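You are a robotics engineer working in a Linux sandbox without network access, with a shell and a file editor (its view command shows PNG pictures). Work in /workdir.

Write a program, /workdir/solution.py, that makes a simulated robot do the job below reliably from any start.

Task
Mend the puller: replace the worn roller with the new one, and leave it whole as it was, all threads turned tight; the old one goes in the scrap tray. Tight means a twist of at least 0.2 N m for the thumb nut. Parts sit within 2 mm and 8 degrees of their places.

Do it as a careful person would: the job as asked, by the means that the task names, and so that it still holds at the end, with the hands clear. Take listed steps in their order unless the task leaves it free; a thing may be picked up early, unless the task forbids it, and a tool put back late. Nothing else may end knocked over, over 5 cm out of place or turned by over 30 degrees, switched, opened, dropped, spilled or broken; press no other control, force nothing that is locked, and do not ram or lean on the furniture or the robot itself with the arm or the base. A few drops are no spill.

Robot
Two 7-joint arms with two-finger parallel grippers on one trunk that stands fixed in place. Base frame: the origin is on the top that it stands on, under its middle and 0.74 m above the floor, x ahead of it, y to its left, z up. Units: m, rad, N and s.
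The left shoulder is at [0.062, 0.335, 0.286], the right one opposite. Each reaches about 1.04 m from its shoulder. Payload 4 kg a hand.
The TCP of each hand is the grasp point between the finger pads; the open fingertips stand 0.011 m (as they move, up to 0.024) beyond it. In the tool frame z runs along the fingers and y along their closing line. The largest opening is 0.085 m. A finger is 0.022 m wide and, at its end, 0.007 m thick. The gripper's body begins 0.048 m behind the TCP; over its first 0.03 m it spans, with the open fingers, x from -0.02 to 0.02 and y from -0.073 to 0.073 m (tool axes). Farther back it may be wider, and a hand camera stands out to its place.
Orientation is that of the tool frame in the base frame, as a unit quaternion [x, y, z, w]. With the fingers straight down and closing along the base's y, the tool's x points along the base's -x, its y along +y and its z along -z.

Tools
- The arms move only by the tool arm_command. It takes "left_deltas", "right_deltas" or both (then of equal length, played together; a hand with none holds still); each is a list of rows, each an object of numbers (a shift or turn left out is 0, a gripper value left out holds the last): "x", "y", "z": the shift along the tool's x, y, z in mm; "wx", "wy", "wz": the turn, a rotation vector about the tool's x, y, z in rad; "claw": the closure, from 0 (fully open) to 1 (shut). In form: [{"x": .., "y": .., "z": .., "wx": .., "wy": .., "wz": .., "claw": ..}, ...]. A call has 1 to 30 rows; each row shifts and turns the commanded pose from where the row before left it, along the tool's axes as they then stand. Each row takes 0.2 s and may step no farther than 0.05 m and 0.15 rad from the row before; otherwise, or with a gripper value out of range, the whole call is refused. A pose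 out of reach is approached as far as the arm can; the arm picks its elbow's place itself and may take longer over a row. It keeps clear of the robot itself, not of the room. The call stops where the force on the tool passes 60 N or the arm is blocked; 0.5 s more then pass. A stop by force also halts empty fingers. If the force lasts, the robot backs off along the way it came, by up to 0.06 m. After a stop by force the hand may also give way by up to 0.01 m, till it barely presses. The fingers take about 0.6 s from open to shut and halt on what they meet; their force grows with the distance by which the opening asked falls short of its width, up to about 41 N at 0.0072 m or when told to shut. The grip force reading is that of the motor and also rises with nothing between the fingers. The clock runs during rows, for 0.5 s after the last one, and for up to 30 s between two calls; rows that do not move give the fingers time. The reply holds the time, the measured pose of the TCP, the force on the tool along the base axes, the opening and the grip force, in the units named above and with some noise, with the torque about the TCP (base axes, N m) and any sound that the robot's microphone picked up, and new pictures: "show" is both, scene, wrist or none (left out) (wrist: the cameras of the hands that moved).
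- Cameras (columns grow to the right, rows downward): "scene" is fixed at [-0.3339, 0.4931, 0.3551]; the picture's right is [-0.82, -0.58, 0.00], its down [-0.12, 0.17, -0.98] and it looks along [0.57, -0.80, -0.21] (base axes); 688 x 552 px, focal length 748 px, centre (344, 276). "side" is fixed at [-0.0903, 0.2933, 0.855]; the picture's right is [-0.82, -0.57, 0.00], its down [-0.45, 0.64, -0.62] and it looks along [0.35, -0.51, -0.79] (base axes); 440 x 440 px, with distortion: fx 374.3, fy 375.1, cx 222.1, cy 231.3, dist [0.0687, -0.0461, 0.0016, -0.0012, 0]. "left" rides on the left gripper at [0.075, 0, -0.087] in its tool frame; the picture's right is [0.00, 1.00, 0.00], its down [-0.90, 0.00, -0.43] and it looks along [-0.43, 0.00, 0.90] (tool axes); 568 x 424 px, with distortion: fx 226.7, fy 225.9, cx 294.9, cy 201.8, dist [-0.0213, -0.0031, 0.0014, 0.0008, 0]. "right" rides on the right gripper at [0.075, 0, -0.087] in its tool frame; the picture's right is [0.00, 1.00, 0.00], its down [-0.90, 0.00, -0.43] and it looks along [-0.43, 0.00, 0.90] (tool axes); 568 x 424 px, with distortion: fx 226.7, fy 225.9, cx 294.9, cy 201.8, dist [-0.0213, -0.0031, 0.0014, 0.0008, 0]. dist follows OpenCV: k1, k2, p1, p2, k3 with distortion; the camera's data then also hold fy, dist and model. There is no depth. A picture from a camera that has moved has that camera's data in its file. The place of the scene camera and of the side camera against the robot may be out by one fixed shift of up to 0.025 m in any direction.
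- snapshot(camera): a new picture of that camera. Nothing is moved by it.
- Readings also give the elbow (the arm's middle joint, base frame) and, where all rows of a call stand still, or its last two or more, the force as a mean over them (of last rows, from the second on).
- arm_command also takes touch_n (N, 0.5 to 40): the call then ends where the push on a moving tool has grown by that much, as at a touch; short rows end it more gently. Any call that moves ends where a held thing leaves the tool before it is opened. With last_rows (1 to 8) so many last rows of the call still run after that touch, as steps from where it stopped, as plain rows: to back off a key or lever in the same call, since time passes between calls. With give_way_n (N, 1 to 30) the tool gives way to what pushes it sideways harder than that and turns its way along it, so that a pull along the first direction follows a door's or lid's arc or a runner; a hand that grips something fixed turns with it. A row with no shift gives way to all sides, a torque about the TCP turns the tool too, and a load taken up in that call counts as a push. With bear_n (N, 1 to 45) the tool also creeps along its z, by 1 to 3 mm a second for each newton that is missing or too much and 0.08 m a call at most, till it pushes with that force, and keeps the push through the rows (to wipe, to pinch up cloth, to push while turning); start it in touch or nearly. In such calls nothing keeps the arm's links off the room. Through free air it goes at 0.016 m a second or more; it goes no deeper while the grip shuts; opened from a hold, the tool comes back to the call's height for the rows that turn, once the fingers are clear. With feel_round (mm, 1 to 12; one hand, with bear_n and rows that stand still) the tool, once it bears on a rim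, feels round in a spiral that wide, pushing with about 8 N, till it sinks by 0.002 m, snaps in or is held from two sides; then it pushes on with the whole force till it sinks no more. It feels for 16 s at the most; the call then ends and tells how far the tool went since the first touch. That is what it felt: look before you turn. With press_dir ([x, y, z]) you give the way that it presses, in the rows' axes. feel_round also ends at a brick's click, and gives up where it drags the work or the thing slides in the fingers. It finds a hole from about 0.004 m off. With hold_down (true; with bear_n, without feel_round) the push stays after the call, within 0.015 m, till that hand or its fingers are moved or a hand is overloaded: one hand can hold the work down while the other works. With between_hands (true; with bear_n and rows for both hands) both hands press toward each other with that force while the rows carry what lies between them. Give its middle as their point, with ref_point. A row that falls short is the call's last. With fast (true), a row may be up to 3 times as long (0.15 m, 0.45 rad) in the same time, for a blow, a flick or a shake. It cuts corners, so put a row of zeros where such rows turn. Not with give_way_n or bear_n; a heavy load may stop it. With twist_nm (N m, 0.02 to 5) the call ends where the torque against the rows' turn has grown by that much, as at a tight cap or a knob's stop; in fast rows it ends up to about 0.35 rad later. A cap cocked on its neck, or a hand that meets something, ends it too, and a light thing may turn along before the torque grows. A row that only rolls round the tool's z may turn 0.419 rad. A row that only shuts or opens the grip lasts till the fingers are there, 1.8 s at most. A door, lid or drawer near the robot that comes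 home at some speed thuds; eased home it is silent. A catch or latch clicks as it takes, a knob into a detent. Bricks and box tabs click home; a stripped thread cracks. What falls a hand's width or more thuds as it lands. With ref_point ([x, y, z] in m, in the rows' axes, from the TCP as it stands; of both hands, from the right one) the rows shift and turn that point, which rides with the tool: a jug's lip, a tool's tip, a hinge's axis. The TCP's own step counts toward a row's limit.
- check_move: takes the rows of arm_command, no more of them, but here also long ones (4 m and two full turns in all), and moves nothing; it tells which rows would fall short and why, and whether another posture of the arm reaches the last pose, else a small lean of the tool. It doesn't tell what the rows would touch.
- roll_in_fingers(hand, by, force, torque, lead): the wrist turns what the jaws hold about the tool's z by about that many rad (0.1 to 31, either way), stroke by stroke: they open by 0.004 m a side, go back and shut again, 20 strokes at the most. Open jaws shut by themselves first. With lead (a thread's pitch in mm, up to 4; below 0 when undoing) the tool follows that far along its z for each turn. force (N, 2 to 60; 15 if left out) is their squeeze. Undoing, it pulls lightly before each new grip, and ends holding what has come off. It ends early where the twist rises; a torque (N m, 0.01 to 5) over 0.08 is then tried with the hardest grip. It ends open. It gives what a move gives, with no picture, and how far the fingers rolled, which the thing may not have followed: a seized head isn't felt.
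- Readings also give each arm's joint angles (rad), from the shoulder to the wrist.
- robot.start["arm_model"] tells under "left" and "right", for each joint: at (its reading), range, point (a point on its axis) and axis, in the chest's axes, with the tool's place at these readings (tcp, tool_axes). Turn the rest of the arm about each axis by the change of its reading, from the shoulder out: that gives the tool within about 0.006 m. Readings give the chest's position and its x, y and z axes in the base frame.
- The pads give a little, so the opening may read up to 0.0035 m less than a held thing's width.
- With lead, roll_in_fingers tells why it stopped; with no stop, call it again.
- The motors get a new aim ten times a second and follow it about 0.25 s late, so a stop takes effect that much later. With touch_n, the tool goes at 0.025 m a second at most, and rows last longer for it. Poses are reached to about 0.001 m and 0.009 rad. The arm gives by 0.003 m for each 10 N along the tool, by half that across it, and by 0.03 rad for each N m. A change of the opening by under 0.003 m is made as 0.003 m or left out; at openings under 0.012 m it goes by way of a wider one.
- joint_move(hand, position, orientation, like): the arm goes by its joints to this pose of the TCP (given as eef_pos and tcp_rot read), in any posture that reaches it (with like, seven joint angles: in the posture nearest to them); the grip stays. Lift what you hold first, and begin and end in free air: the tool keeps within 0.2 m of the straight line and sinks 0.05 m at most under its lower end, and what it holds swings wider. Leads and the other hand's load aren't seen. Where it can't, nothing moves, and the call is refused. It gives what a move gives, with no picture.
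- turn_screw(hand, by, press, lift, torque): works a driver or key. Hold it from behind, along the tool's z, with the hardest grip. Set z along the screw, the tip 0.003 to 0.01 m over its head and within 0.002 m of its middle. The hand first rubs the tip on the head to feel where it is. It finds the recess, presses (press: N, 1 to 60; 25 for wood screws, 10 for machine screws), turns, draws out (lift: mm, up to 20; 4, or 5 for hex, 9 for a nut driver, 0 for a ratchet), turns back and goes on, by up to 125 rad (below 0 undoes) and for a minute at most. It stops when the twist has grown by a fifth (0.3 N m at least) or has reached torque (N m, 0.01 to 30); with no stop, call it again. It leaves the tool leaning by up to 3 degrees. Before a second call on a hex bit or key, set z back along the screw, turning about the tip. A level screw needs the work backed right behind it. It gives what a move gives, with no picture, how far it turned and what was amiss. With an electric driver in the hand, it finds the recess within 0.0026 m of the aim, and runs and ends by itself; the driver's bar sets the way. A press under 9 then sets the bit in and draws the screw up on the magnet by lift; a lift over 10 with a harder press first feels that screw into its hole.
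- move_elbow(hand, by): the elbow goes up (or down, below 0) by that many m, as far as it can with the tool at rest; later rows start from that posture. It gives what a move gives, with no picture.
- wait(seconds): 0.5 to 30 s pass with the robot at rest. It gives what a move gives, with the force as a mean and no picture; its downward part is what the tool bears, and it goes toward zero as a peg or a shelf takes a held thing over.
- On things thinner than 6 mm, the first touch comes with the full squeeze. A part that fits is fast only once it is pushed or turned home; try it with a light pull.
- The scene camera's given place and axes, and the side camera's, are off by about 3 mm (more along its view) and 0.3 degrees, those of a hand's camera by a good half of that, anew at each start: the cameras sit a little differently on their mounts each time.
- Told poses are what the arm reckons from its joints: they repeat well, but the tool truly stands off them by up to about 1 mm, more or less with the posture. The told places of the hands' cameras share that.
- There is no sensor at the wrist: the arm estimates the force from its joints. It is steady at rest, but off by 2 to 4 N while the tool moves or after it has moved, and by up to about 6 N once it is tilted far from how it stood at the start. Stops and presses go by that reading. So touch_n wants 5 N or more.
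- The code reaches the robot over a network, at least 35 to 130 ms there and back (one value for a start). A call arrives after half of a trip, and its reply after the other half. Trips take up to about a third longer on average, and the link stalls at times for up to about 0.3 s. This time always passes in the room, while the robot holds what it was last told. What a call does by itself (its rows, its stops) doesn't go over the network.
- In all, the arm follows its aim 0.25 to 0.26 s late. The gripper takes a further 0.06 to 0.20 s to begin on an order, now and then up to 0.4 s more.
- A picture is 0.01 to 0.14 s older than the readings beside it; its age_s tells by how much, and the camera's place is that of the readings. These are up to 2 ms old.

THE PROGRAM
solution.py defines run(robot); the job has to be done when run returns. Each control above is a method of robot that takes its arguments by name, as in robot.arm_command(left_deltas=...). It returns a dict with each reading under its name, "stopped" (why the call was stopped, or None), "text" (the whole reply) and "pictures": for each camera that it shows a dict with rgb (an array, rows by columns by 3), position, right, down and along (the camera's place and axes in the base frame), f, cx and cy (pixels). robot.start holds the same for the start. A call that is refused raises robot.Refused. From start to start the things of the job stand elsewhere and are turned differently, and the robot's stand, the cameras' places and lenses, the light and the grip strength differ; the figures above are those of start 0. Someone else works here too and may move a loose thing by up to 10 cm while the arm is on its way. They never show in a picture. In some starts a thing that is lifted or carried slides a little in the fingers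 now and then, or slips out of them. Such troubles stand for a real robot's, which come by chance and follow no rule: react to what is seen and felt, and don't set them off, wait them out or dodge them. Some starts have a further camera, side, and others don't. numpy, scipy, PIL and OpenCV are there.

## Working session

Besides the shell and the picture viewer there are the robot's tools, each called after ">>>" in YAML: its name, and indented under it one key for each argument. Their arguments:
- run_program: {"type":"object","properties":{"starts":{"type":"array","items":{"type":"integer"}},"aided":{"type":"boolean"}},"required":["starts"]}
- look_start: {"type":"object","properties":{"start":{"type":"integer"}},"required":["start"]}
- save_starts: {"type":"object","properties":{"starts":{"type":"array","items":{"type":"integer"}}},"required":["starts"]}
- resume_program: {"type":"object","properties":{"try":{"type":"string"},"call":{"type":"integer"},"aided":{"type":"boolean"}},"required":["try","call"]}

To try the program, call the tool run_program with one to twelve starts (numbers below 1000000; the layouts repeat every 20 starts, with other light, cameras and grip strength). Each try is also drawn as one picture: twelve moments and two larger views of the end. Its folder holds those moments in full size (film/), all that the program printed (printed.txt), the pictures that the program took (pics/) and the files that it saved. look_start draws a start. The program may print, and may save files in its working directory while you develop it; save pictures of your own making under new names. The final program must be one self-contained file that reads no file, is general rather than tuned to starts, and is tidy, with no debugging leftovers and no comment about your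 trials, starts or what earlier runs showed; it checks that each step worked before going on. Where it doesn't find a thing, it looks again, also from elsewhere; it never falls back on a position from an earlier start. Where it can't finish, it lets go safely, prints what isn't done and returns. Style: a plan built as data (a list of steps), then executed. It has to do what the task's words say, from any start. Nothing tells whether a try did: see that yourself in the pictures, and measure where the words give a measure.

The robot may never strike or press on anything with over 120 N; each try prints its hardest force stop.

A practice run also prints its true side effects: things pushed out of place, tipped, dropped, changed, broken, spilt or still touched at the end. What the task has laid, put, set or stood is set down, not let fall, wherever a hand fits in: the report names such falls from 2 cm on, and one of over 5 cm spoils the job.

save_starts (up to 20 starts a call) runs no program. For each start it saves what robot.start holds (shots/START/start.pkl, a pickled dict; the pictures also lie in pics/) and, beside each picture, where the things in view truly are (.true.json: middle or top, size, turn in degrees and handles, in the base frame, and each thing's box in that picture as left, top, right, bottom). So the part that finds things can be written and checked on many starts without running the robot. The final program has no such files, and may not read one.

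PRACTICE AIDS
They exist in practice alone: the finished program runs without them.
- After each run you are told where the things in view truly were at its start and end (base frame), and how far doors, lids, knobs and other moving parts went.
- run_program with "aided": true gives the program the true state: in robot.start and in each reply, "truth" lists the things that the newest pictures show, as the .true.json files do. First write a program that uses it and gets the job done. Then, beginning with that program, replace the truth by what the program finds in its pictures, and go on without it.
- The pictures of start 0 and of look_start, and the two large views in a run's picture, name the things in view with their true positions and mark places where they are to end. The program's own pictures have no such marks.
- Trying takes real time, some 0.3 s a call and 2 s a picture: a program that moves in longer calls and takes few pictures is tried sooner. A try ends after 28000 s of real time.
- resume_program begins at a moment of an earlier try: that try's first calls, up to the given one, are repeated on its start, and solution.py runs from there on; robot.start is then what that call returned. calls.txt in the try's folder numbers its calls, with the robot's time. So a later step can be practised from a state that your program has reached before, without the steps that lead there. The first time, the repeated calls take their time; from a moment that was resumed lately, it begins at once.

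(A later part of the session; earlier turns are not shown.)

>>> run_program:
  starts: [5]
  aided: true

```text
start 5: the program ran to its end; ended at 370 s after 176 calls; force stops 1, the hardest at 64 N; side effects: none; picture: runs/005_start5/film.png
truly, at the start (base frame, m): roller middle [0.249, -0.075, 0.015], turned 0.0 degrees; knurled wheel middle [0.29, 0.008, 0.029], turned -90.0 degrees; bearing plate middle [0.29, 0.025, 0.049], turned -90.0 degrees; gear cover middle [0.29, 0.025, 0.071], turned -90.0 degrees; spacer middle [0.29, 0.085, 0.06], turned -90.0 degrees; thumb nut middle [0.29, 0.085, 0.082], turned -90.0 degrees; thumb nut middle [0.29, -0.035, 0.082], turned -90.0 degrees; worn roller middle [0.29, 0.04, 0.029], turned -90.0 degrees; scrap top [0.36, -0.131, 0.004], turned -8.0 degrees; elastic puller leaflet middle [0.569, -0.067, 0.133], turned -94.0 degrees; scrap tray middle [0.36, -0.131, 0.014], turned -8.0 degrees; tension unit leaflet middle [0.579, 0.485, 0.133], turned -90.0 degrees
truly, at the end (base frame, m): roller middle [0.249, -0.075, 0.015], turned 0.0 degrees; knurled wheel middle [0.29, 0.008, 0.029], turned -90.0 degrees; bearing plate middle [0.29, 0.025, 0.049], turned -90.0 degrees; gear cover middle [0.29, 0.025, 0.071], turned -90.0 degrees; spacer middle [0.29, 0.085, 0.06], turned -90.0 degrees; thumb nut middle [0.29, 0.085, 0.082], turned -76.0 degrees; thumb nut middle [0.36, 0.299, 0.008], turned 18.0 degrees; worn roller middle [0.29, 0.04, 0.029], turned -90.0 degrees; scrap top [0.36, -0.131, 0.004], turned -8.0 degrees; elastic puller leaflet middle [0.569, -0.067, 0.133], turned -94.0 degrees; scrap tray middle [0.36, -0.131, 0.014], turned -8.0 degrees; tension unit leaflet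 middle [0.579, 0.485, 0.133], turned -90.0 degrees
.16, -0.02] op 0.0 g 34.2 q7 -3.061  t 324.7 
l lift [250.8 211.8 127.9] err [  0.    0.  -12.1] rot [0. 0. 0.] F [-0.4, -0.5, 0.6] M [-0.06, -0.17, -0.02] op 0.0 g 34.7 q7 -3.061  t 325.5 
[([0.29, 0.025, 0.049], -90.0, 0)]
l go [250.8 211.8 127.8] err [ 55.8 171.8 -12.2] rot [ -65.   -8. -154.] F [-0.3, -0.5, 0.6] M [-0.06, -0.15, -0.03] op 0.0 g 34.2 q7 -3.061  t 326.3 
l go [250.8 211.8 127.8] err [ 55.8 171.8  99.6] rot [ -65.   -8. -154.] F [-0.2, -0.6, 0.6] M [-0.05, -0.13, -0.02] op 0.0 g 34.1 q7 -3.061  t 327.1 
l set [250.8 211.8 127.9] err [ 55.8 171.8 105.2] rot [ -65.   -8. -154.] F [-0.3, -0.4, 0.6] M [-0.08, -0.16, -0.02] op 0.0 g 34.9 q7 -3.061  t 350.9 
l claw0.320 [250.8 211.8 127.8]  F [-0.4, -0.3, 0.4] M [-0.09, -0.18, -0.03] op 0.0584 g 0.0 q7 -3.061  t 352.1 
l go [250.8 211.8 127.8] err [ 55.8 171.8  74.6] rot [ -65.   -8. -154.] F [-0.3, -0.4, 0.5] M [-0.09, -0.16, -0.03] op 0.0584 g 0.0 q7 -3.061  t 352.8 
[([0.29, 0.025, 0.049], -90.0, 0)]
===== worn roller
l go [250.8 211.8 127.8] err [-39.2 171.8 -12.2] rot [ -65.   -8. -154.] F [-0.2, -0.2, 0.4] M [-0.11, -0.16, -0.03] op 0.0496 g 0.0 q7 -3.061  t 354.9 
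l go [250.9 211.8 126.7] err [-39.1 171.8  78. ] rot [ -65.   -8. -154.] F [0.1, -0.5, 0.1] M [-0.07, -0.12, -0.12] op 0.0496 g 0.1 q7 -3.061  t 355.7 
l claw1.000 [250.8 211.8 126.7]  F [0.0, -0.2, 0.1] M [-0.11, -0.13, -0.12] op 0.0 g 32.1 q7 -3.061  t 357.3 
l lift [250.8 211.8 126.7] err [ -0.1   0.  -13.3] rot [0. 0. 0.] F [0.1, -0.4, 0.0] M [-0.09, -0.12, -0.12] op 0.0 g 32.9 q7 -3.061  t 358.1 
[([0.29, 0.04, 0.029], -90.0, 0)]
l go [251.4 210.6 126.6] err [-108.6  341.6  -13.4] rot [ -65.   -8. -154.] F [-0.7, -0.1, 0.5] M [-0.18, -0.28, -0.12] op 0.0 g 32.9 q7 -3.065  t 358.9 
l go [251.4 210.7 126.5] err [-108.6  341.7   82.8] rot [ -74.  -14. -154.] F [0.0, -0.1, 0.0] M [-0.2, -0.15, -0.06] op 0.0 g 31.9 q7 -3.056  t 359.7 
l set [250.2 206.  123.2] err [-109.8  337.    85. ] rot [ -76.  -23. -163.] F [0.1, -1.0, -0.1] M [-0.08, 0.0, 0.05] op 0.0 g 32.2 q7 -3.06  t 366.4 
l claw0.414 [250.3 206.  123.2]  F [0.5, -0.9, 0.6] M [-0.07, -0.03, -0.06] op 0.0496 g 0.0 q7 -3.053  t 367.6 
l go [250.1 206.2 125.5] err [-109.9  337.2   56.8] rot [ -85.  -28. -161.] F [-0.4, 1.1, 1.1] M [-0.25, -0.23, -0.03] op 0.0496 g 0.1 q7 -3.053  t 368.3 
[([0.29, 0.04, 0.029], -90.0, 0)]
l go [250.1 206.2 125.4] err [-39.9 181.2 -14.6] rot [ -85.  -28. -161.] F [-0.4, 1.0, 1.2] M [-0.24, -0.25, -0.03] op 0.0853 g 0.0 q7 -3.053  t 370.4
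```

```bash
cd /workdir; cut -c1-230 runs/005_start5/printed.txt | head -50
```

```text
l go [289.9  25.2 250.7] err [-0.1  0.2  0.7] rot [-0. -3.  1.] F [0.3, 0.4, 0.9] M [-0.1, -0.13, -0.05] op 0.0853 g 0.1 q7 0.504  t 3.4 
===== thumb nut
l go [290.2 -34.9 139.6] err [ 0.2  0.1 -0.4] rot [3. 3. 3.] F [0.1, 0.7, 0.7] M [-0.27, -0.13, -0.03] op 0.0399 g 0.1 q7 0.311  t 4.9 
l go [289.4 -34.9 100.9] err [-0.6  0.1 -0.7] rot [3. 3. 3.] F [0.3, -1.1, 0.9] M [-0.03, -0.02, 0.05] op 0.0399 g 0.0 q7 0.276  t 6.2 
l claw1.000 [289.6 -34.8 102. ]  F [0.3, 0.6, 1.7] M [-0.17, -0.16, -0.22] op 0.0256 g 42.8 q7 0.278  t 7.2 
l roll [289.8 -35.2 104.7]  F [-0.4, -1.3, 0.4] M [0.11, -0.13, -0.02] op 0.0389 g 0.1 q7 -3.058  t 69.8 
   TEXT: fingers rolled: -13.788 | strokes: 5
[([0.29, 0.085, 0.082], -90.0, 0), ([0.29, -0.035, 0.085], -20.0, 0)]
l roll [289.9 -35.2 106.7]  F [0.0, -0.5, 0.4] M [-0.07, -0.14, 0.0] op 0.0389 g 0.1 q7 -2.993  t 140.3 
   TEXT: fingers rolled: -12.392 | strokes: 5
[([0.29, 0.085, 0.082], -90.0, 0), ([0.29, -0.035, 0.088], -30.0, 0)]
l roll [290.2 -35.2 115. ]  F [-0.5, 0.0, 0.0] M [-0.1, -0.11, 0.03] op 0.0256 g 43.0 q7 -3.005 it has come off its thread and is still held t 209.4 
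   TEXT: fingers rolled: -12.741 | strokes: 5 | stopped: it has come off its thread and is still held
[([0.29, 0.085, 0.082], -90.0, 0), ([0.29, -0.035, 0.095], -20.0, 1)]
l lift [290.8 -34.3 140.1] err [0.6 0.9 0.1] rot [ 2. -0. -0.] F [-0.1, -1.1, -0.1] M [-0.02, -0.13, 0.0] op 0.0256 g 42.5 q7 -2.981  t 210.7 
[([0.29, 0.085, 0.082], -90.0, 0), ([0.29, -0.034, 0.12], -20.0, 1)]
l go [290.5  52.6 140. ] err [   0.5 -112.4    0. ] rot [  -13.     1. -1107.] F [-0.2, -0.5, 0.4] M [-0.05, -0.11, -0.03] op 0.0256 g 43.2 q7 -3.058  t 212.7 
l go [290.4  56.  137.9] err [   0.4 -109.   106.3] rot [  -13.     1. -1088.] F [0.9, -1.5, 0.1] M [0.01, 0.07, -0.03] op 0.0256 g 42.7 q7 -3.063  t 213.5 
l set [291.1 117.2 109.7] err [  1.1 -47.8  83.6] rot [-166.  -68. -685.] F [0.3, 0.0, 2.3] M [-0.17, 0.03, -0.04] op 0.026 g 42.5 q7 -3.028 stopped in row 26 (left hand): the force on the tool passed its limit at 64 N (the readin
l claw0.531 [291.  117.2 109.6]  F [0.5, -0.2, -0.6] M [-0.12, 0.01, 0.0] op 0.0397 g 0.1 q7 -3.028  t 226.9 
l go [290.6 121.7 106.4] err [  0.6 -43.3  49.8] rot [-158.  -66. -644.] F [1.2, -1.2, 0.5] M [0.11, 0.0, -0.08] op 0.0397 g 0.1 q7 -3.058  t 227.7 
[([0.29, 0.085, 0.082], -76.0, 0), ([0.36, 0.299, 0.008], 18.0, 0)]
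===== thumb nut
l go [290.7 124.  107.4] err [  0.7  39.  -32.6] rot [-157.  -68. -637.] F [0.4, -0.6, 0.5] M [-0.07, -0.03, 0.01] op 0.0397 g 0.1 q7 -3.056  t 229.2 
l go [290.3 124.8 107.5] err [ 0.3 39.8  5.9] rot [-157.  -68. -628.] F [0.0, -0.1, 0.1] M [-0.19, -0.16, -0.05] op 0.0397 g 0.1 q7 -3.06  t 230.0 
l claw1.000 [290.3 124.8 107.5]  F [0.1, -0.3, 0.4] M [-0.16, -0.14, -0.05] op 0.0 g 34.3 q7 -3.061  t 231.2 
l roll [290.3 124.8 107.5]  F [-0.2, -0.3, 0.0] M [-0.16, -0.17, -0.04] op 0.0 g 33.9 q7 -3.061 the jaws are shut, and hold nothing t 233.3 
   TEXT: stops so far: 1, the hardest at 64 N | fingers rolled: 0.0 | strokes: 0 | stopped: the jaws are shut, and hold nothing
[([0.29, 0.085, 0.082], -76.0, 0), ([0.36, 0.299, 0.008], 18.0, 0)]
l lift [290.  126.3 139.5] err [-0.3  1.5 -0.5] rot [0. 0. 0.] F [-0.1, -0.4, -0.6] M [-0.02, -0.1, -0.02] op 0.0 g 34.4 q7 -3.07  t 234.8 
[([0.29, 0.085, 0.082], -76.0, 0), ([0.36, 0.299, 0.008], 18.0, 0)]
l go [290.  126.4 139.4] err [  0.  -83.6  -0.6] rot [-157.  -68. -628.] F [-0.2, -0.5, -0.6] M [-0.01, -0.11, -0.02] op 0.0 g 34.5 q7 -3.07  t 235.6 
l go [289.7 133.4 131.7] err [ -0.3 -76.6 100.1] rot [-154.  -70. -592.] F [-0.2, -0.8, 1.1] M [-0.01, -0.04, -0.06] op 0.0 g 35.1 q7 -3.061  t 236.4 
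l set [288.9 219.3  50. ] err [-1.1  9.3 23.9] rot [ -98.  -18. -196.] F [-0.1, -0.3, 1.4] M [-0.01, -0.15, -0.01] op 0.0 g 34.7 q7 -3.06  t 252.6 
l claw0.531 [288.9 219.3  49.9]  F [-0.1, -0.5, 1.2] M [0.03, -0.15, -0.01] op 0.0399 g 0.1 q7 -3.06  t 253.8 
l go [288.8 221.7  80. ] err [-1.2 11.7 23.4] rot [ -99.  -20. -196.] F [0.5, -0.7, 0.6] M [-0.01, 0.01, 0.01] op 0.0399 g 0.0 q7 -3.047  t 254.5 
[([0.29, 0.085, 0.082], -76.0, 0), ([0.36, 0.299, 0.008], 18.0, 0)]
===== gear cover
l go [288.  221.2  87.6] err [ -2.  196.2 -52.4] rot [ -91.  -14. -178.] F [0.8, -0.1, -0.1] M [-0.13, 0.13, -0.04] op 0.058 g 0.2 q7 -3.058  t 257.5 
l go [287.2 220.   87.7] err [ -2.8 195.   -2.5] rot [ -91.  -14. -178.] F [-0.1, 0.4, 0.3] M [-0.08, -0.01, -0.03] op 0.058 g 0.1 q7 -3.063  t 258.3 
l claw1.000 [287.2 220.   87.6]  F [0.1, 0.4, 0.2] M [-0.08, 0.02, -0.02] op 0.0 g 34.4 q7 -3.063  t 259.9 
l lift [286.7 221.1 139.7] err [-0.5  1.1 -0.3] rot [-2. -4.  1.] F [0.4, -0.3, 0.5] M [-0.06, 0.07, -0.13] op 0.0 g 34.6 q7 -3.063  t 261.8 
[([0.29, 0.025, 0.071], -90.0, 0)]
l go [286.7 221.1 139.7] err [161.7 121.1  -0.3] rot [ -91.  -17. -177.] F [0.5, -0.1, 0.5] M [-0.09, 0.08, -0.13] op 0.0 g 34.6 q7 -3.063  t 262.6 
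l go [279.5 217.3 135.4] err [154.5 117.3 107.2] rot [ -92.  -18. -177.] F [0.2, -0.1, 0.5] M [-0.09, -0.03, -0.04] op 0.0 g 34.1 q7 -3.063  t 263.4 
l set [248.8 205.1 115.6] err [123.8 105.1  92.9] rot [ -89.  -24. -154.] F [0.9, 0.7, 0.3] M [-0.2, 0.12, 0.06] op 0.0 g 34.5 q7 -3.068  t 270.6 
l claw0.320 [248.9 205.1 115.5]  F [0.7, 0.6, 0.5] M [-0.18, 0.09, 0.06] op 0.058 g 0.0 q7 -3.068  t 271.8 
l go [248.7 206.1 120.6] err [123.7 106.1  67.4] rot [ -89.  -24. -154.] F [-0.5, 0.1, 0.8] M [-0.18, -0.24, -0.03] op 0.058 g 0.1 q7 -3.058  t 272.5 
[([0.29, 0.025, 0.071], -90.0, 0)]
===== spacer
```

```bash
cd /workdir; cat > kin.py <<'E'
import numpy as np,pickle
from scipy.spatial.transform import Rotation as Rot
np.set_printoptions(suppress=True,linewidth=200,precision=3)
def fk(m,q,chest=np.array([0,0,0.2858])):
    R=np.eye(3);t=np.zeros(3);pts=[];axs=[]
    for a,p,ax,qi in zip(m['at'],m['point'],m['axis'],q):
        p=R@np.array(p)+t; ax=R@np.array(ax); ax/=np.linalg.norm(ax)
        pts.append(p+chest);axs.append(ax)
        Q=Rot.from_rotvec(ax*(qi-a)).as_matrix()
        R=Q@R; t=Q@(t-p)+p
    return R@np.array(m['tcp'])+t+chest, R@np.array(m['tool_axes']).T, np.array(pts),np.array(axs)
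if __name__=='__main__':
  for s in range(20):
    d=pickle.load(open(f'shots/{s}/start.pkl','rb'))
    print(s,np.array(d['left_joint angles']),np.array(d['right_joint angles']),np.array(d['right_elbow']))
  for h in ('left','right'):
    m=d['arm_model'][h]
    p,R,pts,axs=fk(m,np.zeros(7)); print(h,p,'\n',R,'\n',np.c_[pts,axs]*1000)
E
python3 kin.py
```

```text
0 [ 0.328  0.644 -0.393  1.065  0.234  1.473  2.47 ] [ 0.7    0.501  1.307  1.497 -0.482  1.508 -2.538] [ 0.225 -0.204  0.652]
1 [-0.49   0.333 -1.159  1.515  0.307  1.491  2.47 ] [-0.374  0.536 -1.026  1.428  0.457  1.431  2.489] [ 0.253 -0.415  0.65 ]
2 [ 0.223  0.115 -0.426  1.499  0.047  1.536  2.494] [-0.756  0.51  -1.384  1.438  0.501  1.595  2.552] [ 0.198 -0.475  0.656]
3 [-0.478  0.101 -0.787  1.613  0.07   1.457  2.827] [-0.103  0.325 -0.745  1.484  0.222  1.419  2.489] [ 0.189 -0.35   0.686]
4 [-0.724  0.483 -1.244  1.576  0.464  1.414  2.583] [-0.026  0.367 -0.735  1.419  0.244  1.449  2.436] [ 0.206 -0.341  0.68 ]
5 [-0.026  0.339 -0.668  1.508  0.211  1.37   2.485] [-0.401  0.302 -1.045  1.452  0.26   1.534  2.51 ] [ 0.167 -0.385  0.689]
6 [ 0.518  0.541  0.953  1.414 -0.44   1.408 -2.705] [-0.068  0.339 -0.716  1.508  0.223  1.381  2.478] [ 0.195 -0.346  0.684]
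7 [ 0.284  0.152 -0.407  1.47   0.059  1.532  2.45 ] [-0.675  0.45  -1.187  1.513  0.419  1.459  2.618] [ 0.193 -0.449  0.667]
8 [-0.609  0.319 -1.216  1.625  0.304  1.41   2.501] [-0.485  0.312 -1.108  1.566  0.281  1.438  2.501] [ 0.166 -0.396  0.688]
9 [ 0.147  0.295 -0.417  1.484  0.12   1.388  2.573] [-0.693  0.595 -1.325  1.613  0.585  1.398  2.443] [ 0.231 -0.485  0.638]
10 [-0.072  0.141 -0.429  1.649  0.061  1.363  2.777] [ 0.206  0.361 -0.456  1.391  0.157  1.424  2.484] [ 0.204 -0.306  0.68 ]
11 [ 0.044  0.274 -0.51   1.497  0.134  1.405  2.585] [-0.162  0.325 -0.791  1.543  0.234  1.372  2.492] [ 0.187 -0.358  0.686]
12 [-0.707  0.611 -1.342  1.433  0.592  1.553  2.545] [ 0.443  0.403 -0.234  1.173  0.089  1.574  2.484] [ 0.21  -0.265  0.673]
13 [-0.099  0.257 -0.665  1.421  0.159  1.517  2.585] [ 0.037  0.368 -0.656  1.442  0.223  1.408  2.447] [ 0.208 -0.331  0.68 ]
14 [ 0.171  0.086 -0.438  1.543  0.038  1.52   2.531] [-0.485  0.311 -1.121  1.51   0.276  1.491  2.503] [ 0.165 -0.395  0.688]
15 [-0.88   0.567 -1.492  1.587  0.565  1.513  2.508] [ 0.363  0.386 -0.291  1.344  0.11   1.429  2.489] [ 0.208 -0.28   0.676]
16 [-0.955  0.679 -1.691  1.613  0.675  1.613  2.403] [ 0.569  0.265 -0.209  1.422  0.054  1.461  2.365] [ 0.155 -0.276  0.692]
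17 [-0.574  0.469 -1.169  1.4    0.433  1.546  2.58 ] [ 0.031  0.311 -0.6    1.388  0.175  1.497  2.52 ] [ 0.185 -0.333  0.687]
18 [-0.291  0.136 -0.656  1.597  0.084  1.438  2.77 ] [-0.021  0.319 -0.668  1.403  0.195  1.487  2.503] [ 0.188 -0.339  0.687]
19 [ 2.283 -0.593  1.297  1.602  0.576  1.693  2.182] [ 0.216  0.134 -0.452  1.539  0.059  1.48   2.47 ] [ 0.114 -0.324  0.703]
left [0.06  0.329 1.33 ] 
 [[-1. -0.  0.]
 [ 0. -1. -0.]
 [ 0. -0.  1.]] 
 [[   60.      330.      157.5       0.        0.    -1000.   ]
 [   59.969   335.391   285.8       0.084  1000.        0.   ]
 [   60.064   341.731   496.176     0.051     0.038  1000.   ]
 [   60.093   335.426   706.604     0.015  1000.       -0.057]
 [   60.145   329.025   914.965     0.047     0.031  1000.   ]
 [   60.16    328.858  1020.907    -0.058  1000.        0.028]
 [   60.192   328.716  1188.307     0.105    -0.043  1000.   ]]
right [ 0.06  -0.329  1.33 ] 
 [[-1.  0. -0.]
 [-0. -1.  0.]
 [-0.  0.  1.]] 
 [[   60.     -330.      157.5       0.        0.     1000.   ]
 [   60.055  -335.336   285.8      -0.058  1000.        0.   ]
 [   59.962  -341.761   496.209    -0.003    -0.035 -1000.   ]
 [   59.98   -335.4     706.558    -0.012  1000.       -0.064]
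 [   59.908  -328.962   915.033     0.037    -0.032 -1000.   ]
 [   59.884  -328.767  1020.924    -0.132  1000.       -0.029]
 [   59.899  -328.671  1188.425     0.113    -0.026 -1000.   ]]
```

```bash
cd /workdir; cat > lib0.py <<'E'
import numpy as np, pickle, json, cv2
from scipy.spatial.transform import Rotation as Rot
np.set_printoptions(suppress=True,linewidth=200)
DOWN = Rot.from_quat([0,1,0,0]).as_matrix()
def down(yaw=0.0):
    return Rot.from_euler('z',yaw).as_matrix() @ DOWN
Y=-np.pi/2
LOG=[]
def claw_of(w): return float(np.clip(1-w/0.0853,0,1))
class Abort(Exception): pass
class Arm:
    def __init__(s, robot, hand, yaw=0.0):
        s.r=robot; s.h=hand; s.side=1 if hand=='left' else -1; s.yaw=yaw
        s.take(robot.start if hand+'_eef_pos' in robot.start else robot.wait(seconds=0.5)); s.sync()
    def take(s, rep):
        s.rep=rep; s.p=np.array(rep[s.h+'_eef_pos']); s.R=Rot.from_quat(rep[s.h+'_tcp_rot']).as_matrix(); s.F=np.array(rep[s.h+'_force']); s.M=np.array(rep[s.h+'_moment']); s.op=rep[s.h+'_opening']; return rep
    def sync(s):
        s.cp=s.p.copy(); s.cR=s.R.copy(); s.n=1
        y=np.arctan2(-s.R[1,0],-s.R[0,0]); s.yaw+= (y-s.yaw+np.pi)%(2*np.pi)-np.pi
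    def like(s,p,yaw):
        d=np.array([p[0]-0.06,p[1]-0.33*s.side]); az=np.arctan2(d[1],d[0]); r=np.hypot(*d); h=p[2]+0.309-0.286
        a,b=0.4208,0.3143; D=np.hypot(r,h); q4=np.arccos(np.clip((D*D-a*a-b*b)/(2*a*b),-1,1))
        q2=np.arctan2(r,h)-np.arctan2(b*np.sin(q4),a+b*np.cos(q4))
        q7=(yaw+np.pi-az+np.pi)%(2*np.pi)-np.pi
        return [float(v) for v in (-s.side*az,q2,0,q4,0,np.pi-q2-q4,-s.side*q7)]
    def joint(s,p,yaw):
        s.take(s.r.joint_move(hand=s.h,position=[float(v) for v in p],orientation=Rot.from_matrix(down(yaw)).as_quat().tolist(),like=s.like(p,yaw)))
        s.yaw=yaw; s.sync(); s.say('joint',np.array(p),down(yaw)); print(s.rep[s.h+'_joint angles'],np.round(s.like(p,yaw),2))
    def rows(s, p, yaw, step=0.04, turn=0.14, claw=None):
        n=max(1,int(np.ceil(np.linalg.norm(p-s.cp)/step-1e-6)),int(np.ceil(abs(yaw-s.yaw)/turn-1e-6)))
        out=[]; Ri=s.cR
        for i in range(n):
            Rn=down(s.yaw+(yaw-s.yaw)*(i+1)/n)
            rv=Rot.from_matrix(Ri.T@Rn).as_rotvec()
            d=Ri.T@(p-s.cp)/n*1000
            row=dict(x=d[0],y=d[1],z=d[2],wx=rv[0],wy=rv[1],wz=rv[2])
            if claw is not None: row['claw']=claw
            out.append({k:float(v) for k,v in row.items()}); Ri=Rn
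        return out
    def say(s,tag,p=None,R=None):
        rep=s.rep
        e='' if p is None else f"err {np.round((s.p-p)*1000,1)} rot {np.round(Rot.from_matrix(s.R@R.T).as_rotvec()*1000)}"
        print(s.h[0],tag,np.round(s.p*1000,1),e,'F',rep[s.h+'_force'],'M',rep[s.h+'_moment'],'op',rep[s.h+'_opening'],'g',rep[s.h+'_grasp_force'],'q7',rep[s.h+'_joint angles'][6],rep['stopped'] or '','t',rep['t'],rep.get('sound',''))
    def go(s,p,yaw=None,step=0.04,turn=0.14,claw=None,still=0,quiet=False,free=True,tag='go',**kw):
        p=np.array(p,float); yaw=s.yaw if yaw is None else yaw; R=down(yaw)
        rows=s.rows(p,yaw,step,turn,claw=claw)+[{'x':0.0}]*still
        for i in range(0,len(rows),30):
            rep=s.r.arm_command(**{s.h+'_deltas':rows[i:i+30]},**kw)
            if rep['stopped']: break
        s.take(rep); s.cp=p.copy(); s.cR=R.copy(); s.yaw=yaw
        if not quiet: s.say(tag,p,R)
        if rep['stopped'] or 'bear_n' in kw:
            s.sync()
            if not kw: raise Abort(rep['text'])
        elif free:
            if np.linalg.norm(s.p-p)>0.004 or Rot.from_matrix(s.R@R.T).magnitude()>0.04: s.say('SHORT',p,R); raise Abort(rep['text'])
            s.n+=1; a=max(1/s.n,0.15); s.cp+=a*(s.p-s.cp); s.cR=Rot.from_rotvec(a*Rot.from_matrix(s.R@s.cR.T).as_rotvec()).as_matrix()@s.cR
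        return rep
    def claw(s,c,quiet=False):
        s.take(s.r.arm_command(**{s.h+'_deltas':[{'claw':float(c)}]}))
        if not quiet: s.say(f'claw{c:.3f}')
    def snap(s,tag):
        r=s.r.snapshot(camera=s.h); pic=dict(r['pictures'][s.h]); pic.update(tag=tag,p=s.p,R=s.R,truth=r.get('truth'),rep={k:v for k,v in s.rep.items() if k!='pictures'}); LOG.append(pic)
        return r
def dump(name='log.pkl'): pickle.dump(LOG,open(name,'wb'))
def extra(rep):
    print('   TEXT:',' | '.join(l for l in rep['text'].split('\n') if not l.startswith(('left_','right_','chest','t:'))))
def tr(r,name): return [(t['centre'],t['yaw'],t['tilt']) for t in r['truth'] if t['name']==name]
def tip(w): return 0.011+(np.sqrt(0.05714**2-(w/2-0.0049)**2)-0.04304)*0.93
# name, y offset, width, foot, top, grip depth, park xy
PARTS=[('thumb nut',-0.06,0.026,0.075,0.090,0.012,(0.29,0.165)),
       ('thumb nut',0.06,0.026,0.075,0.090,0.012,(0.29,0.21)),
       ('gear cover',0,0.044,0.067,0.075,0.0065,(0.125,0.10)),
       ('spacer',-0.06,0.016,0.053,0.067,0.011,(0.36,0.165)),
       ('spacer',0.06,0.016,0.053,0.067,0.011,(0.36,0.21)),
       ('small gear',-0.017,0.026,0.053,0.063,0.008,(0.21,0.165)),
       ('large gear',0.015,0.036,0.053,0.063,0.008,(0.21,0.215)),
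       ('bearing plate',0,0.044,0.045,0.053,0.0065,(0.195,0.04)),
       ('worn roller',0.015,0.036,0.014,0.044,0.018,(0.36,-0.131))]
E
cat lib0.py > solution.py; cat >> solution.py <<'E'
def run(robot):
  try:
    O=Arm(robot,'left'); L=Arm(robot,'right')
    c=np.array([0.29,0.025])
    O.go([O.p[0],O.p[1],0.42]); O.joint([0.40,0.42,0.42],0.9)
    L.go([L.p[0],L.p[1],0.42]); L.joint([c[0],c[1],0.36],Y); L.snap('hi')
    L.go([c[0],c[1],0.25],Y); L.snap('hi')
    for y in (-45,-135,-225,-90):
        L.go([c[0],c[1],0.13],np.radians(y),still=1); L.snap(f'cal{y}')
    for name,dy,w,foot,top,depth,park in PARTS:
        print('=====',name)
        z=top-depth+tip(w); xy=[c[0],c[1]+dy]
        L.go(xy+[0.14],Y,claw=claw_of(w+0.014)); L.snap(name+' above')
        L.go(xy+[z],Y,step=0.015); L.snap(name+' around')
        L.claw(1.0)
        if 'nut' in name:
            zz=z
            for k in range(16):
                if k:
                    L.claw(claw_of(w+0.01),quiet=True); L.go(xy+[zz],Y-np.pi*0.75,quiet=True); L.claw(1.0,quiet=True)
                d=np.pi*(1 if k else 0.25); zz+=0.00125*d/2/np.pi
                L.go(xy+[zz],Y+np.pi*0.25,free=False,still=2,tag='turned')
                if k>=10:
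                    f0=L.F[2]; L.go(xy+[zz+0.0025],free=False,still=2,tag='pull')
                    r=L.snap('pulled'); print(tr(r,name))
                    if L.F[2]>f0-3: break
                    L.go(xy+[zz],free=False,quiet=True)
        else: L.snap(name+' grip')
        L.go(xy+[0.14],step=0.01,tag='lift'); L.go(xy+[0.14],Y); r=L.snap(name+' lifted'); print(tr(r,name))
        L.go([*park,0.14],Y)
        zz=z-foot+(0.004 if 'roller' in name else 0)
        L.go([*park,zz+0.005],Y); L.snap(name+' over park')
        L.go([*park,zz-0.0005],Y,step=0.002,free=False,still=2,tag='set')
        L.claw(claw_of(w+0.014))
        L.go([*park,zz+0.03],Y); r=L.snap(name+' parked'); print(tr(r,name))
        L.go([*park,0.14],Y,quiet=True)
    L.go([c[0],c[1],0.14],Y,claw=0); L.snap('bare')
    L.go([c[0],c[1]+0.06,0.11],Y); L.snap('bare')
    L.go([c[0],c[1],0.11],0); L.snap('bare')
    L.go([c[0],c[1],0.3],Y); L.snap('bare')
  except Abort as e: print('ABORT',e)
  finally: dump()
E
```

```text
(no output)
```

>>> run_program:
  starts: [5]
  aided: true

```text
start 5: the program ran to its end; ended at 348 s after 139 calls; force stops 0; side effects: none; picture: runs/006_start5/film.png
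truly, at the start (base frame, m): roller middle [0.249, -0.075, 0.015], turned 0.0 degrees; knurled wheel middle [0.29, 0.008, 0.029], turned -90.0 degrees; bearing plate middle [0.29, 0.025, 0.049], turned -90.0 degrees; gear cover middle [0.29, 0.025, 0.071], turned -90.0 degrees; spacer middle [0.29, 0.085, 0.06], turned -90.0 degrees; thumb nut middle [0.29, 0.085, 0.082], turned -90.0 degrees; thumb nut middle [0.29, -0.035, 0.082], turned -90.0 degrees; worn roller middle [0.29, 0.04, 0.029], turned -90.0 degrees; scrap top [0.36, -0.131, 0.004], turned -8.0 degrees; elastic puller leaflet middle [0.569, -0.067, 0.133], turned -94.0 degrees; scrap tray middle [0.36, -0.131, 0.014], turned -8.0 degrees; tension unit leaflet middle [0.579, 0.485, 0.133], turned -90.0 degrees
truly, at the end (base frame, m): roller middle [0.249, -0.075, 0.015], turned 0.0 degrees; knurled wheel middle [0.29, 0.008, 0.029], turned -90.0 degrees; bearing plate middle [0.29, 0.025, 0.049], turned -90.0 degrees; large gear middle [0.29, 0.04, 0.058], turned -90.0 degrees; gear cover middle [0.29, 0.025, 0.071], turned -90.0 degrees; spacer middle [0.29, 0.085, 0.06], turned -90.0 degrees; thumb nut middle [0.29, 0.085, 0.088], turned 136.0 degrees; thumb nut middle [0.29, 0.165, 0.008], turned 90.0 degrees; worn roller middle [0.29, 0.04, 0.029], turned -90.0 degrees; scrap top [0.36, -0.131, 0.004], turned -8.0 degrees; scrap tray middle [0.36, -0.131, 0.014], turned -8.0 degrees; elastic puller leaflet middle [0.569, -0.067, 0.133], turned -94.0 degrees; tension unit leaflet middle [0.579, 0.485, 0.133], turned -90.0 degrees
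0.7 
r claw1.000 [289.5  85.4 100.8]  F [0.0, 3.5, -0.9] M [-0.58, -0.02, 0.14] op 0.0256 g 42.7 q7 0.469  t 221.9 
r turned [289.3  85.3 100.6] err [-0.7  0.3 -1.1] rot [-2.  1.  4.] F [-3.3, 1.0, 1.0] M [-0.2, -0.16, -0.05] op 0.0256 g 42.2 q7 1.094  t 224.1 
r turned [289.7  84.5 101.8] err [-0.3 -0.5 -0.6] rot [-3. -1. -0.] F [-0.6, -2.8, 0.1] M [-0.17, -0.17, -0.05] op 0.0256 g 42.5 q7 1.093  t 236.7 
r turned [290.   84.5 102.2] err [ 0.  -0.5 -0.8] rot [-7. -1.  1.] F [-0.7, -0.6, 1.1] M [-0.48, 0.02, -0.04] op 0.0256 g 43.1 q7 1.105  t 249.5 
r turned [289.6  84.6 102.2] err [-0.4 -0.4 -1.4] rot [-1. -2.  4.] F [-0.9, -1.4, 2.1] M [-0.3, 0.12, -0.25] op 0.0256 g 42.9 q7 1.093  t 263.0 
r turned [289.9  84.7 102.2] err [-0.1 -0.3 -2. ] rot [-2. -6.  8.] F [-1.4, -0.8, 2.2] M [-0.45, -0.23, -0.1] op 0.0256 g 43.2 q7 1.096  t 275.6 
r turned [289.5  84.8 102.3] err [-0.5 -0.2 -2.6] rot [-1. -2.  4.] F [-0.7, -1.1, 0.5] M [-0.46, -0.09, -0.08] op 0.0256 g 42.9 q7 1.086  t 288.6 
r turned [289.4  84.8 102.1] err [-0.6 -0.2 -3.4] rot [-7. -1.  1.] F [1.7, -0.9, -3.9] M [-0.25, 0.2, -0.1] op 0.0256 g 42.8 q7 1.079  t 302.0 
r turned [290.   84.5 104.1] err [ 0.  -0.5 -2. ] rot [-5. -2.  4.] F [1.1, -1.7, 0.6] M [-0.31, 0.06, -0.04] op 0.0256 g 42.1 q7 1.079  t 315.6 
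r turned [289.6  84.6 104.5] err [-0.4 -0.4 -2.2] rot [-5. -2.  4.] F [-0.6, -3.5, 1.7] M [-0.01, -0.1, -0.06] op 0.0256 g 42.6 q7 1.079  t 328.4 
r turned [289.3  84.7 104.2] err [-0.7 -0.3 -3.2] rot [ 1. -3.  4.] F [-2.1, -0.1, 0.1] M [-0.28, -0.19, -0.09] op 0.0256 g 42.5 q7 1.08  t 341.8 
r SHORT [289.4  85.9 103.5] err [-0.6  0.9 -3.9] rot [-2. -4.  1.] F [0.1, 1.0, 0.0] M [-0.07, -0.1, -0.07] op 0.0357 g 0.0 q7 -1.484  t 347.9 
ABORT t: 347.9
left_eef_pos: [0.4004, 0.4199, 0.4199]
left_tcp_rot: [-0.435, 0.9, 0.0, -0.001]
left_force: [0.9, -1.8, 0.0]
left_moment: [0.02, -0.09, -0.08]
left_opening: 0.0853
left_grasp_force: 0.0
left_joint angles: [-0.284, 0.094, -0.024, 1.398, 0.002, 1.651, 2.501]
left_elbow: [0.0958, 0.3461, 0.705]
right_eef_pos: [0.2894, 0.0859, 0.1035]
right_tcp_rot: [0.924, -0.382, 0.002, 0.0]
right_force: [0.1, 1.0, 0.0]
right_moment: [-0.07, -0.1, -0.07]
right_opening: 0.0357
right_grasp_force: 0.0
right_joint angles: [1.41, 0.663, 0.534, 1.716, -0.415, 0.878, -1.484]
right_elbow: [0.1081, -0.0729, 0.6149]
right joints allow a turn about the tool's z of: [2.094, -5.76]
chest position: [0.0, 0.0, 0.2858]
chest axes: [[1.0, 0.0, 0.0], [0.0, 1.0, 0.0], [0.0, 0.0, 1.0]]
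```

```bash
cd /workdir; cut -c1-200 runs/006_start5/printed.txt | head -42
```

```text
l go [435.3 146.7 420.4] err [-0.2  0.2  0.4] rot [-2.  0.  0.] F [0.1, -0.3, 0.5] M [-0.18, -0.13, -0.15] op 0.0853 g 0.0 q7 2.512  t 1.2 
l joint [400.  420.4 419.8] err [ 0.   0.4 -0.2] rot [-4.  0.  2.] F [0.7, -1.5, -0.3] M [0.0, -0.11, -0.1] op 0.0853 g 0.0 q7 2.503  t 3.6 
[-0.286, 0.093, -0.023, 1.4, 0.0, 1.651, 2.503] [-0.26  0.09  0.    1.4   0.    1.65  2.5 ]
r go [ 416.7 -194.   420.1] err [-0.2 -0.4  0.1] rot [ 2. -2.  0.] F [-0.2, 2.6, -1.7] M [-0.39, -0.03, 0.01] op 0.0853 g 0.0 q7 2.522  t 4.6 
r joint [289.8  24.7 360.2] err [-0.2 -0.3  0.2] rot [-3. -0.  3.] F [-0.7, 1.4, -0.4] M [-0.14, -0.13, 0.04] op 0.0853 g 0.0 q7 0.567  t 10.9 
[0.956, 0.265, -0.051, 1.377, 0.014, 1.501, 0.567] [1.   0.26 0.   1.38 0.   1.5  0.57]
r go [290.7  25.4 250. ] err [0.7 0.4 0. ] rot [ 4. -1. -7.] F [-0.1, 1.4, 0.9] M [-0.26, -0.01, 0.04] op 0.0853 g 0.0 q7 0.55  t 12.1 
r go [289.5  25.3 130. ] err [-0.5  0.3  0. ] rot [3. 3. 4.] F [-0.3, 2.5, -0.6] M [-0.38, -0.1, -0.13] op 0.0853 g 0.0 q7 1.237  t 14.1 
r go [289.8  25.1 130.1] err [-0.2  0.1  0.1] rot [-1.  2. -1.] F [0.2, 1.4, -0.2] M [-0.25, -0.09, 0.01] op 0.0853 g 0.1 q7 -0.077  t 17.3 
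r go [289.2  25.5 130. ] err [-0.8  0.5  0. ] rot [ 2. -1. -2.] F [-1.5, 0.6, -0.9] M [-0.14, -0.28, -0.06] op 0.0853 g 0.1 q7 -1.386  t 20.6 
r go [289.1  25.5 129.6] err [-0.9  0.5 -0.4] rot [-4. -1. -1.] F [-0.8, 2.8, -1.3] M [-0.48, -0.18, 0.0] op 0.0853 g 0.0 q7 0.576  t 24.8 
===== thumb nut
r go [289.9 -34.6 139.7] err [-0.1  0.4 -0.3] rot [ 4.  1. -1.] F [-2.0, 3.0, -0.9] M [-0.38, -0.24, 0.02] op 0.0397 g 0.0 q7 0.67  t 26.3 
r go [290.  -34.8 101.2] err [ 0.   0.2 -0.4] rot [ 4.  1. -1.] F [0.9, 1.7, -0.3] M [-0.44, 0.07, 0.14] op 0.0397 g 0.1 q7 0.667  t 27.5 
r claw1.000 [289.6 -34.8 101.4]  F [-0.6, 1.7, 1.6] M [-0.57, 0.05, 0.08] op 0.0256 g 42.4 q7 0.667  t 28.5 
r turned [288.9 -35.  101.2] err [-1.1 -0.  -0.5] rot [-3. -1.  4.] F [-3.3, 0.0, -0.4] M [-0.31, -0.18, -0.08] op 0.0256 g 42.8 q7 1.292  t 30.7 
r turned [289.6 -35.3 102.3] err [-0.4 -0.3 -0.1] rot [-3.  3.  1.] F [-0.1, -0.7, 3.5] M [-0.45, 0.24, -0.02] op 0.0256 g 43.1 q7 1.302  t 43.5 
r turned [289.5 -35.2 102.3] err [-0.5 -0.2 -0.7] rot [-1.  3. -3.] F [-2.5, 1.2, 3.2] M [-0.42, 0.04, 0.05] op 0.0256 g 43.1 q7 1.309  t 56.5 
r turned [289.4 -35.2 102.6] err [-0.6 -0.2 -1. ] rot [-1. -2. -0.] F [-3.1, -1.1, 3.3] M [-0.18, -0.14, -0.13] op 0.0256 g 43.0 q7 1.3  t 69.7 
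r turned [289.7 -35.7 101.9] err [-0.3 -0.7 -2.3] rot [-3. -1.  1.] F [-0.7, 0.6, 0.4] M [-0.52, -0.17, -0.03] op 0.0256 g 43.1 q7 1.29  t 82.7 
r turned [289.8 -35.4 102.2] err [-0.2 -0.4 -2.7] rot [-4. -0.  4.] F [-3.1, -0.9, 1.3] M [-0.35, -0.15, -0.06] op 0.0256 g 42.9 q7 1.3  t 95.5 
r turned [289.8 -35.5 102.3] err [-0.2 -0.5 -3.2] rot [-2.  1. -0.] F [0.5, -1.9, 2.7] M [-0.28, 0.1, -0.04] op 0.0256 g 43.0 q7 1.293  t 108.5 
r turned [289.7 -35.1 102.6] err [-0.3 -0.1 -3.5] rot [-6.  0.  1.] F [-2.1, -1.9, -1.3] M [-0.08, -0.15, -0.05] op 0.0256 g 42.9 q7 1.293  t 121.8 
r turned [289.9 -35.5 104.6] err [-0.1 -0.5 -2.1] rot [-4. -0.  1.] F [0.7, -0.1, 2.3] M [-0.53, 0.15, -0.07] op 0.0256 g 42.9 q7 1.293  t 134.8 
r turned [289.9 -35.5 104.1] err [-0.1 -0.5 -3.3] rot [-4. -0.  1.] F [-1.5, -0.9, -1.0] M [-0.3, -0.21, -0.02] op 0.0256 g 42.4 q7 1.276  t 147.9 
r turned [289.7 -35.5 104.4] err [-0.3 -0.5 -3.6] rot [-4.  2.  1.] F [-1.1, -0.5, -2.3] M [-0.25, -0.03, 0.11] op 0.0256 g 42.7 q7 1.297  t 160.5 
r pull [289.7 -35.5 104.4] err [-0.3 -0.5 -6.1] rot [-4. -0.  1.] F [2.0, 0.2, -9.6] M [-0.3, -0.05, 0.15] op 0.0256 g 42.4 q7 1.295  t 161.7 
[([0.29, 0.085, 0.082], -90.0, 0), ([0.29, -0.035, 0.089], -45.0, 0)]
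r turned [289.9 -35.5 106.9] err [-0.1 -0.5 -1.7] rot [-3. -1. -0.] F [-1.3, -2.3, 1.3] M [-0.17, -0.08, -0.09] op 0.0256 g 42.6 q7 1.279  t 175.6 
r pull [289.9 -35.5 106.9] err [-0.1 -0.5 -4.2] rot [-4. -0. -0.] F [0.6, -1.9, -6.4] M [-0.16, -0.11, -0.09] op 0.0256 g 43.3 q7 1.279  t 176.8 
[([0.29, 0.085, 0.082], -90.0, 0), ([0.29, -0.035, 0.089], 135.0, 0)]
r turned [289.6 -34.7 106.8] err [-0.4  0.3 -2.4] rot [-3. -3.  6.] F [-3.2, -1.0, 1.9] M [-0.1, -0.55, -0.01] op 0.0256 g 42.7 q7 1.271  t 190.8 
r pull [289.6 -35.1 108.5] err [-0.4 -0.1 -3.2] rot [-2. -4.  4.] F [-2.7, 0.8, -1.7] M [-0.2, -0.5, -0.08] op 0.0256 g 42.7 q7 1.269  t 191.9 
[([0.29, 0.085, 0.082], -90.0, 0), ([0.29, -0.035, 0.092], -45.0, 0)]
r turned [289.6 -35.1 105.8] err [-0.4 -0.1 -4.1] rot [ 0. -4.  8.] F [1.2, 0.6, 0.6] M [-0.14, 0.1, -0.1] op 0.0256 g 42.8 q7 1.271  t 205.3 
r pull [289.9 -34.7 108.5] err [-0.1  0.3 -3.9] rot [ 0. -4.  8.] F [1.6, 1.0, -1.0] M [-0.26, 0.13, -0.14] op 0.0256 g 43.1 q7 1.272  t 206.4 
[([0.29, 0.085, 0.082], -90.0, 0), ([0.29, -0.034, 0.092], 135.0, 0)]
r lift [289.6 -34.6 136.4] err [-0.4  0.4 -3.6] rot [ 0. -4.  8.] F [-0.6, 1.1, -0.1] M [-0.22, -0.06, -0.19] op 0.0256 g 42.6 q7 1.293  t 207.7 
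r go [290.  -34.6 137.2] err [ 0.   0.4 -2.8] rot [ 3.  0. -0.] F [0.0, 1.4, -1.4] M [-0.22, -0.12, 0.0] op 0.0256 g 43.4 q7 0.635  t 209.4 
[([0.29, 0.085, 0.082], -90.0, 0), ([0.291, -0.034, 0.121], 90.0, 0)]
r go [289.3 164.9 136.8] err [-0.7 -0.1 -3.2] rot [3. 0. 1.] F [-2.2, -0.1, -1.4] M [-0.07, -0.46, -0.07] op 0.0256 g 42.3 q7 0.412  t 211.8 
r go [289.9 165.1  29.3] err [-0.1  0.1 -2.3] rot [3. 0. 1.] F [1.6, 1.2, 0.7] M [-0.28, 0.08, 0.02] op 0.0256 g 42.3 q7 0.4  t 212.9 
```

```bash
cd /workdir; python3 - <<'E'
s=open('lib0.py').read()
old=s[s.index("        out=[]; Ri=s.cR\n"):s.index("    def say(")]
new='''        out=[]; Ri=s.cR; pi=s.cp.copy()
        for i in range(n):
            Rn=down(s.yaw+(yaw-s.yaw)*(i+1)/n)
            rv=np.round(Rot.from_matrix(Ri.T@Rn).as_rotvec(),3)
            d=np.round(Ri.T@(s.cp+(p-s.cp)*(i+1)/n-pi)*1000,1)
            row=dict(x=d[0],y=d[1],z=d[2],wx=rv[0],wy=rv[1],wz=rv[2])
            if claw is not None: row['claw']=claw
            out.append({k:float(v) for k,v in row.items()}); pi=pi+Ri@d/1000; Ri=Ri@Rot.from_rotvec(rv).as_matrix()
        return out
    def roll(s,yaw,turn=0.4,pre=[],post=[],tag='roll',**kw):
        n=int(np.ceil(abs(yaw-s.yaw)/turn)); w=round((s.yaw-yaw)/n,3)
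        s.take(s.r.arm_command(**{s.h+'_deltas':pre+[{'wz':w}]*n+post},**kw))
        s.yaw-=n*w; s.cR=s.cR@Rot.from_rotvec([0,0,n*w]).as_matrix(); s.cp=s.cp+s.cR[:,2]*sum(r.get('z',0) for r in pre+post)/1000
        if tag: s.say(tag,s.cp,s.cR)
        if s.rep['stopped']: s.sync()
'''
open('lib0.py','w').write(s.replace(old,new))
E
cat lib0.py > solution.py; cat >> solution.py <<'E'
import time
def run(robot):
  t0=time.time()
  try:
    O=Arm(robot,'left'); L=Arm(robot,'right')
    c=np.array([0.29,0.025])
    O.go([O.p[0],O.p[1],0.42]); O.joint([0.40,0.42,0.42],0.9)
    L.go([L.p[0],L.p[1],0.42]); L.joint([c[0],c[1],0.36],Y); L.snap('hi')
    for row in ({'z':0.04},{'z':0.06},{'z':0.14},{'wz':0.0004},{'wz':0.0006},{'wz':0.0014},{'z':0.04,'wz':0.01},{'z':0.14,'wz':0.01}):
        p,R=L.p,L.R; L.take(robot.arm_command(right_deltas=[row]*30)); print(row,np.round(R.T@(L.p-p)*1000,1),np.round(Rot.from_matrix(R.T@L.R).as_rotvec(),3))
    L.sync()
    L.go([c[0],c[1],0.25],Y); L.snap('hi')
    for y in (-45,-135,-225,-90):
        L.go([c[0],c[1],0.13],np.radians(y),still=1); L.snap(f'cal{y}')
    for name,dy,w,foot,top,depth,park in PARTS:
        print('=====',name,time.time()-t0)
        z=top-depth+tip(w); xy=[c[0],c[1]+dy]
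        L.go(xy+[0.14],Y,claw=claw_of(w+0.014)); L.snap(name+' above')
        L.go(xy+[z],Y,step=0.015); L.snap(name+' around')
        L.claw(1.0)
        if 'nut' in name:
            for k in range(16):
                if k: L.roll(Y-np.pi*0.75,pre=[{'claw':claw_of(w+0.01)}],tag=None)
                L.roll(Y+np.pi*0.25,pre=[{'claw':1.0},{'z':-0.6 if k else -0.2}],post=[{'x':0.0}]*2,tag='turned')
                if k>=11:
                    zz=L.cp[2]; f0=L.F[2]; L.go(xy+[zz+0.0025],free=False,still=2,tag='pull')
                    r=L.snap('pulled'); print(tr(r,name))
                    if L.F[2]>-4.5: break
                    L.go(xy+[zz],free=False,quiet=True)
        else: L.snap(name+' grip')
        L.go(xy+[0.14],step=0.01,tag='lift'); L.go(xy+[0.14],Y); r=L.snap(name+' lifted'); print(tr(r,name))
        L.go([*park,0.14],Y)
        zz=z-foot+(0.004 if 'roller' in name else 0)
        L.go([*park,zz+0.005],Y); L.snap(name+' over park')
        L.go([*park,zz-0.0005],Y,step=0.002,free=False,still=2,tag='set')
        L.claw(claw_of(w+0.014))
        L.go([*park,zz+0.03],Y); r=L.snap(name+' parked'); print(tr(r,name))
        L.go([*park,0.14],Y,quiet=True)
    L.go([c[0],c[1],0.14],Y,claw=0); L.snap('bare')
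    L.go([c[0],c[1]+0.06,0.11],Y); L.snap('bare')
    L.go([c[0],c[1],0.11],0); L.snap('bare')
    L.go([c[0],c[1],0.3],Y); L.snap('bare')
  except Abort as e: print('ABORT',e)
  finally: dump(); print(time.time()-t0)
E
```

```text
(no output)
```

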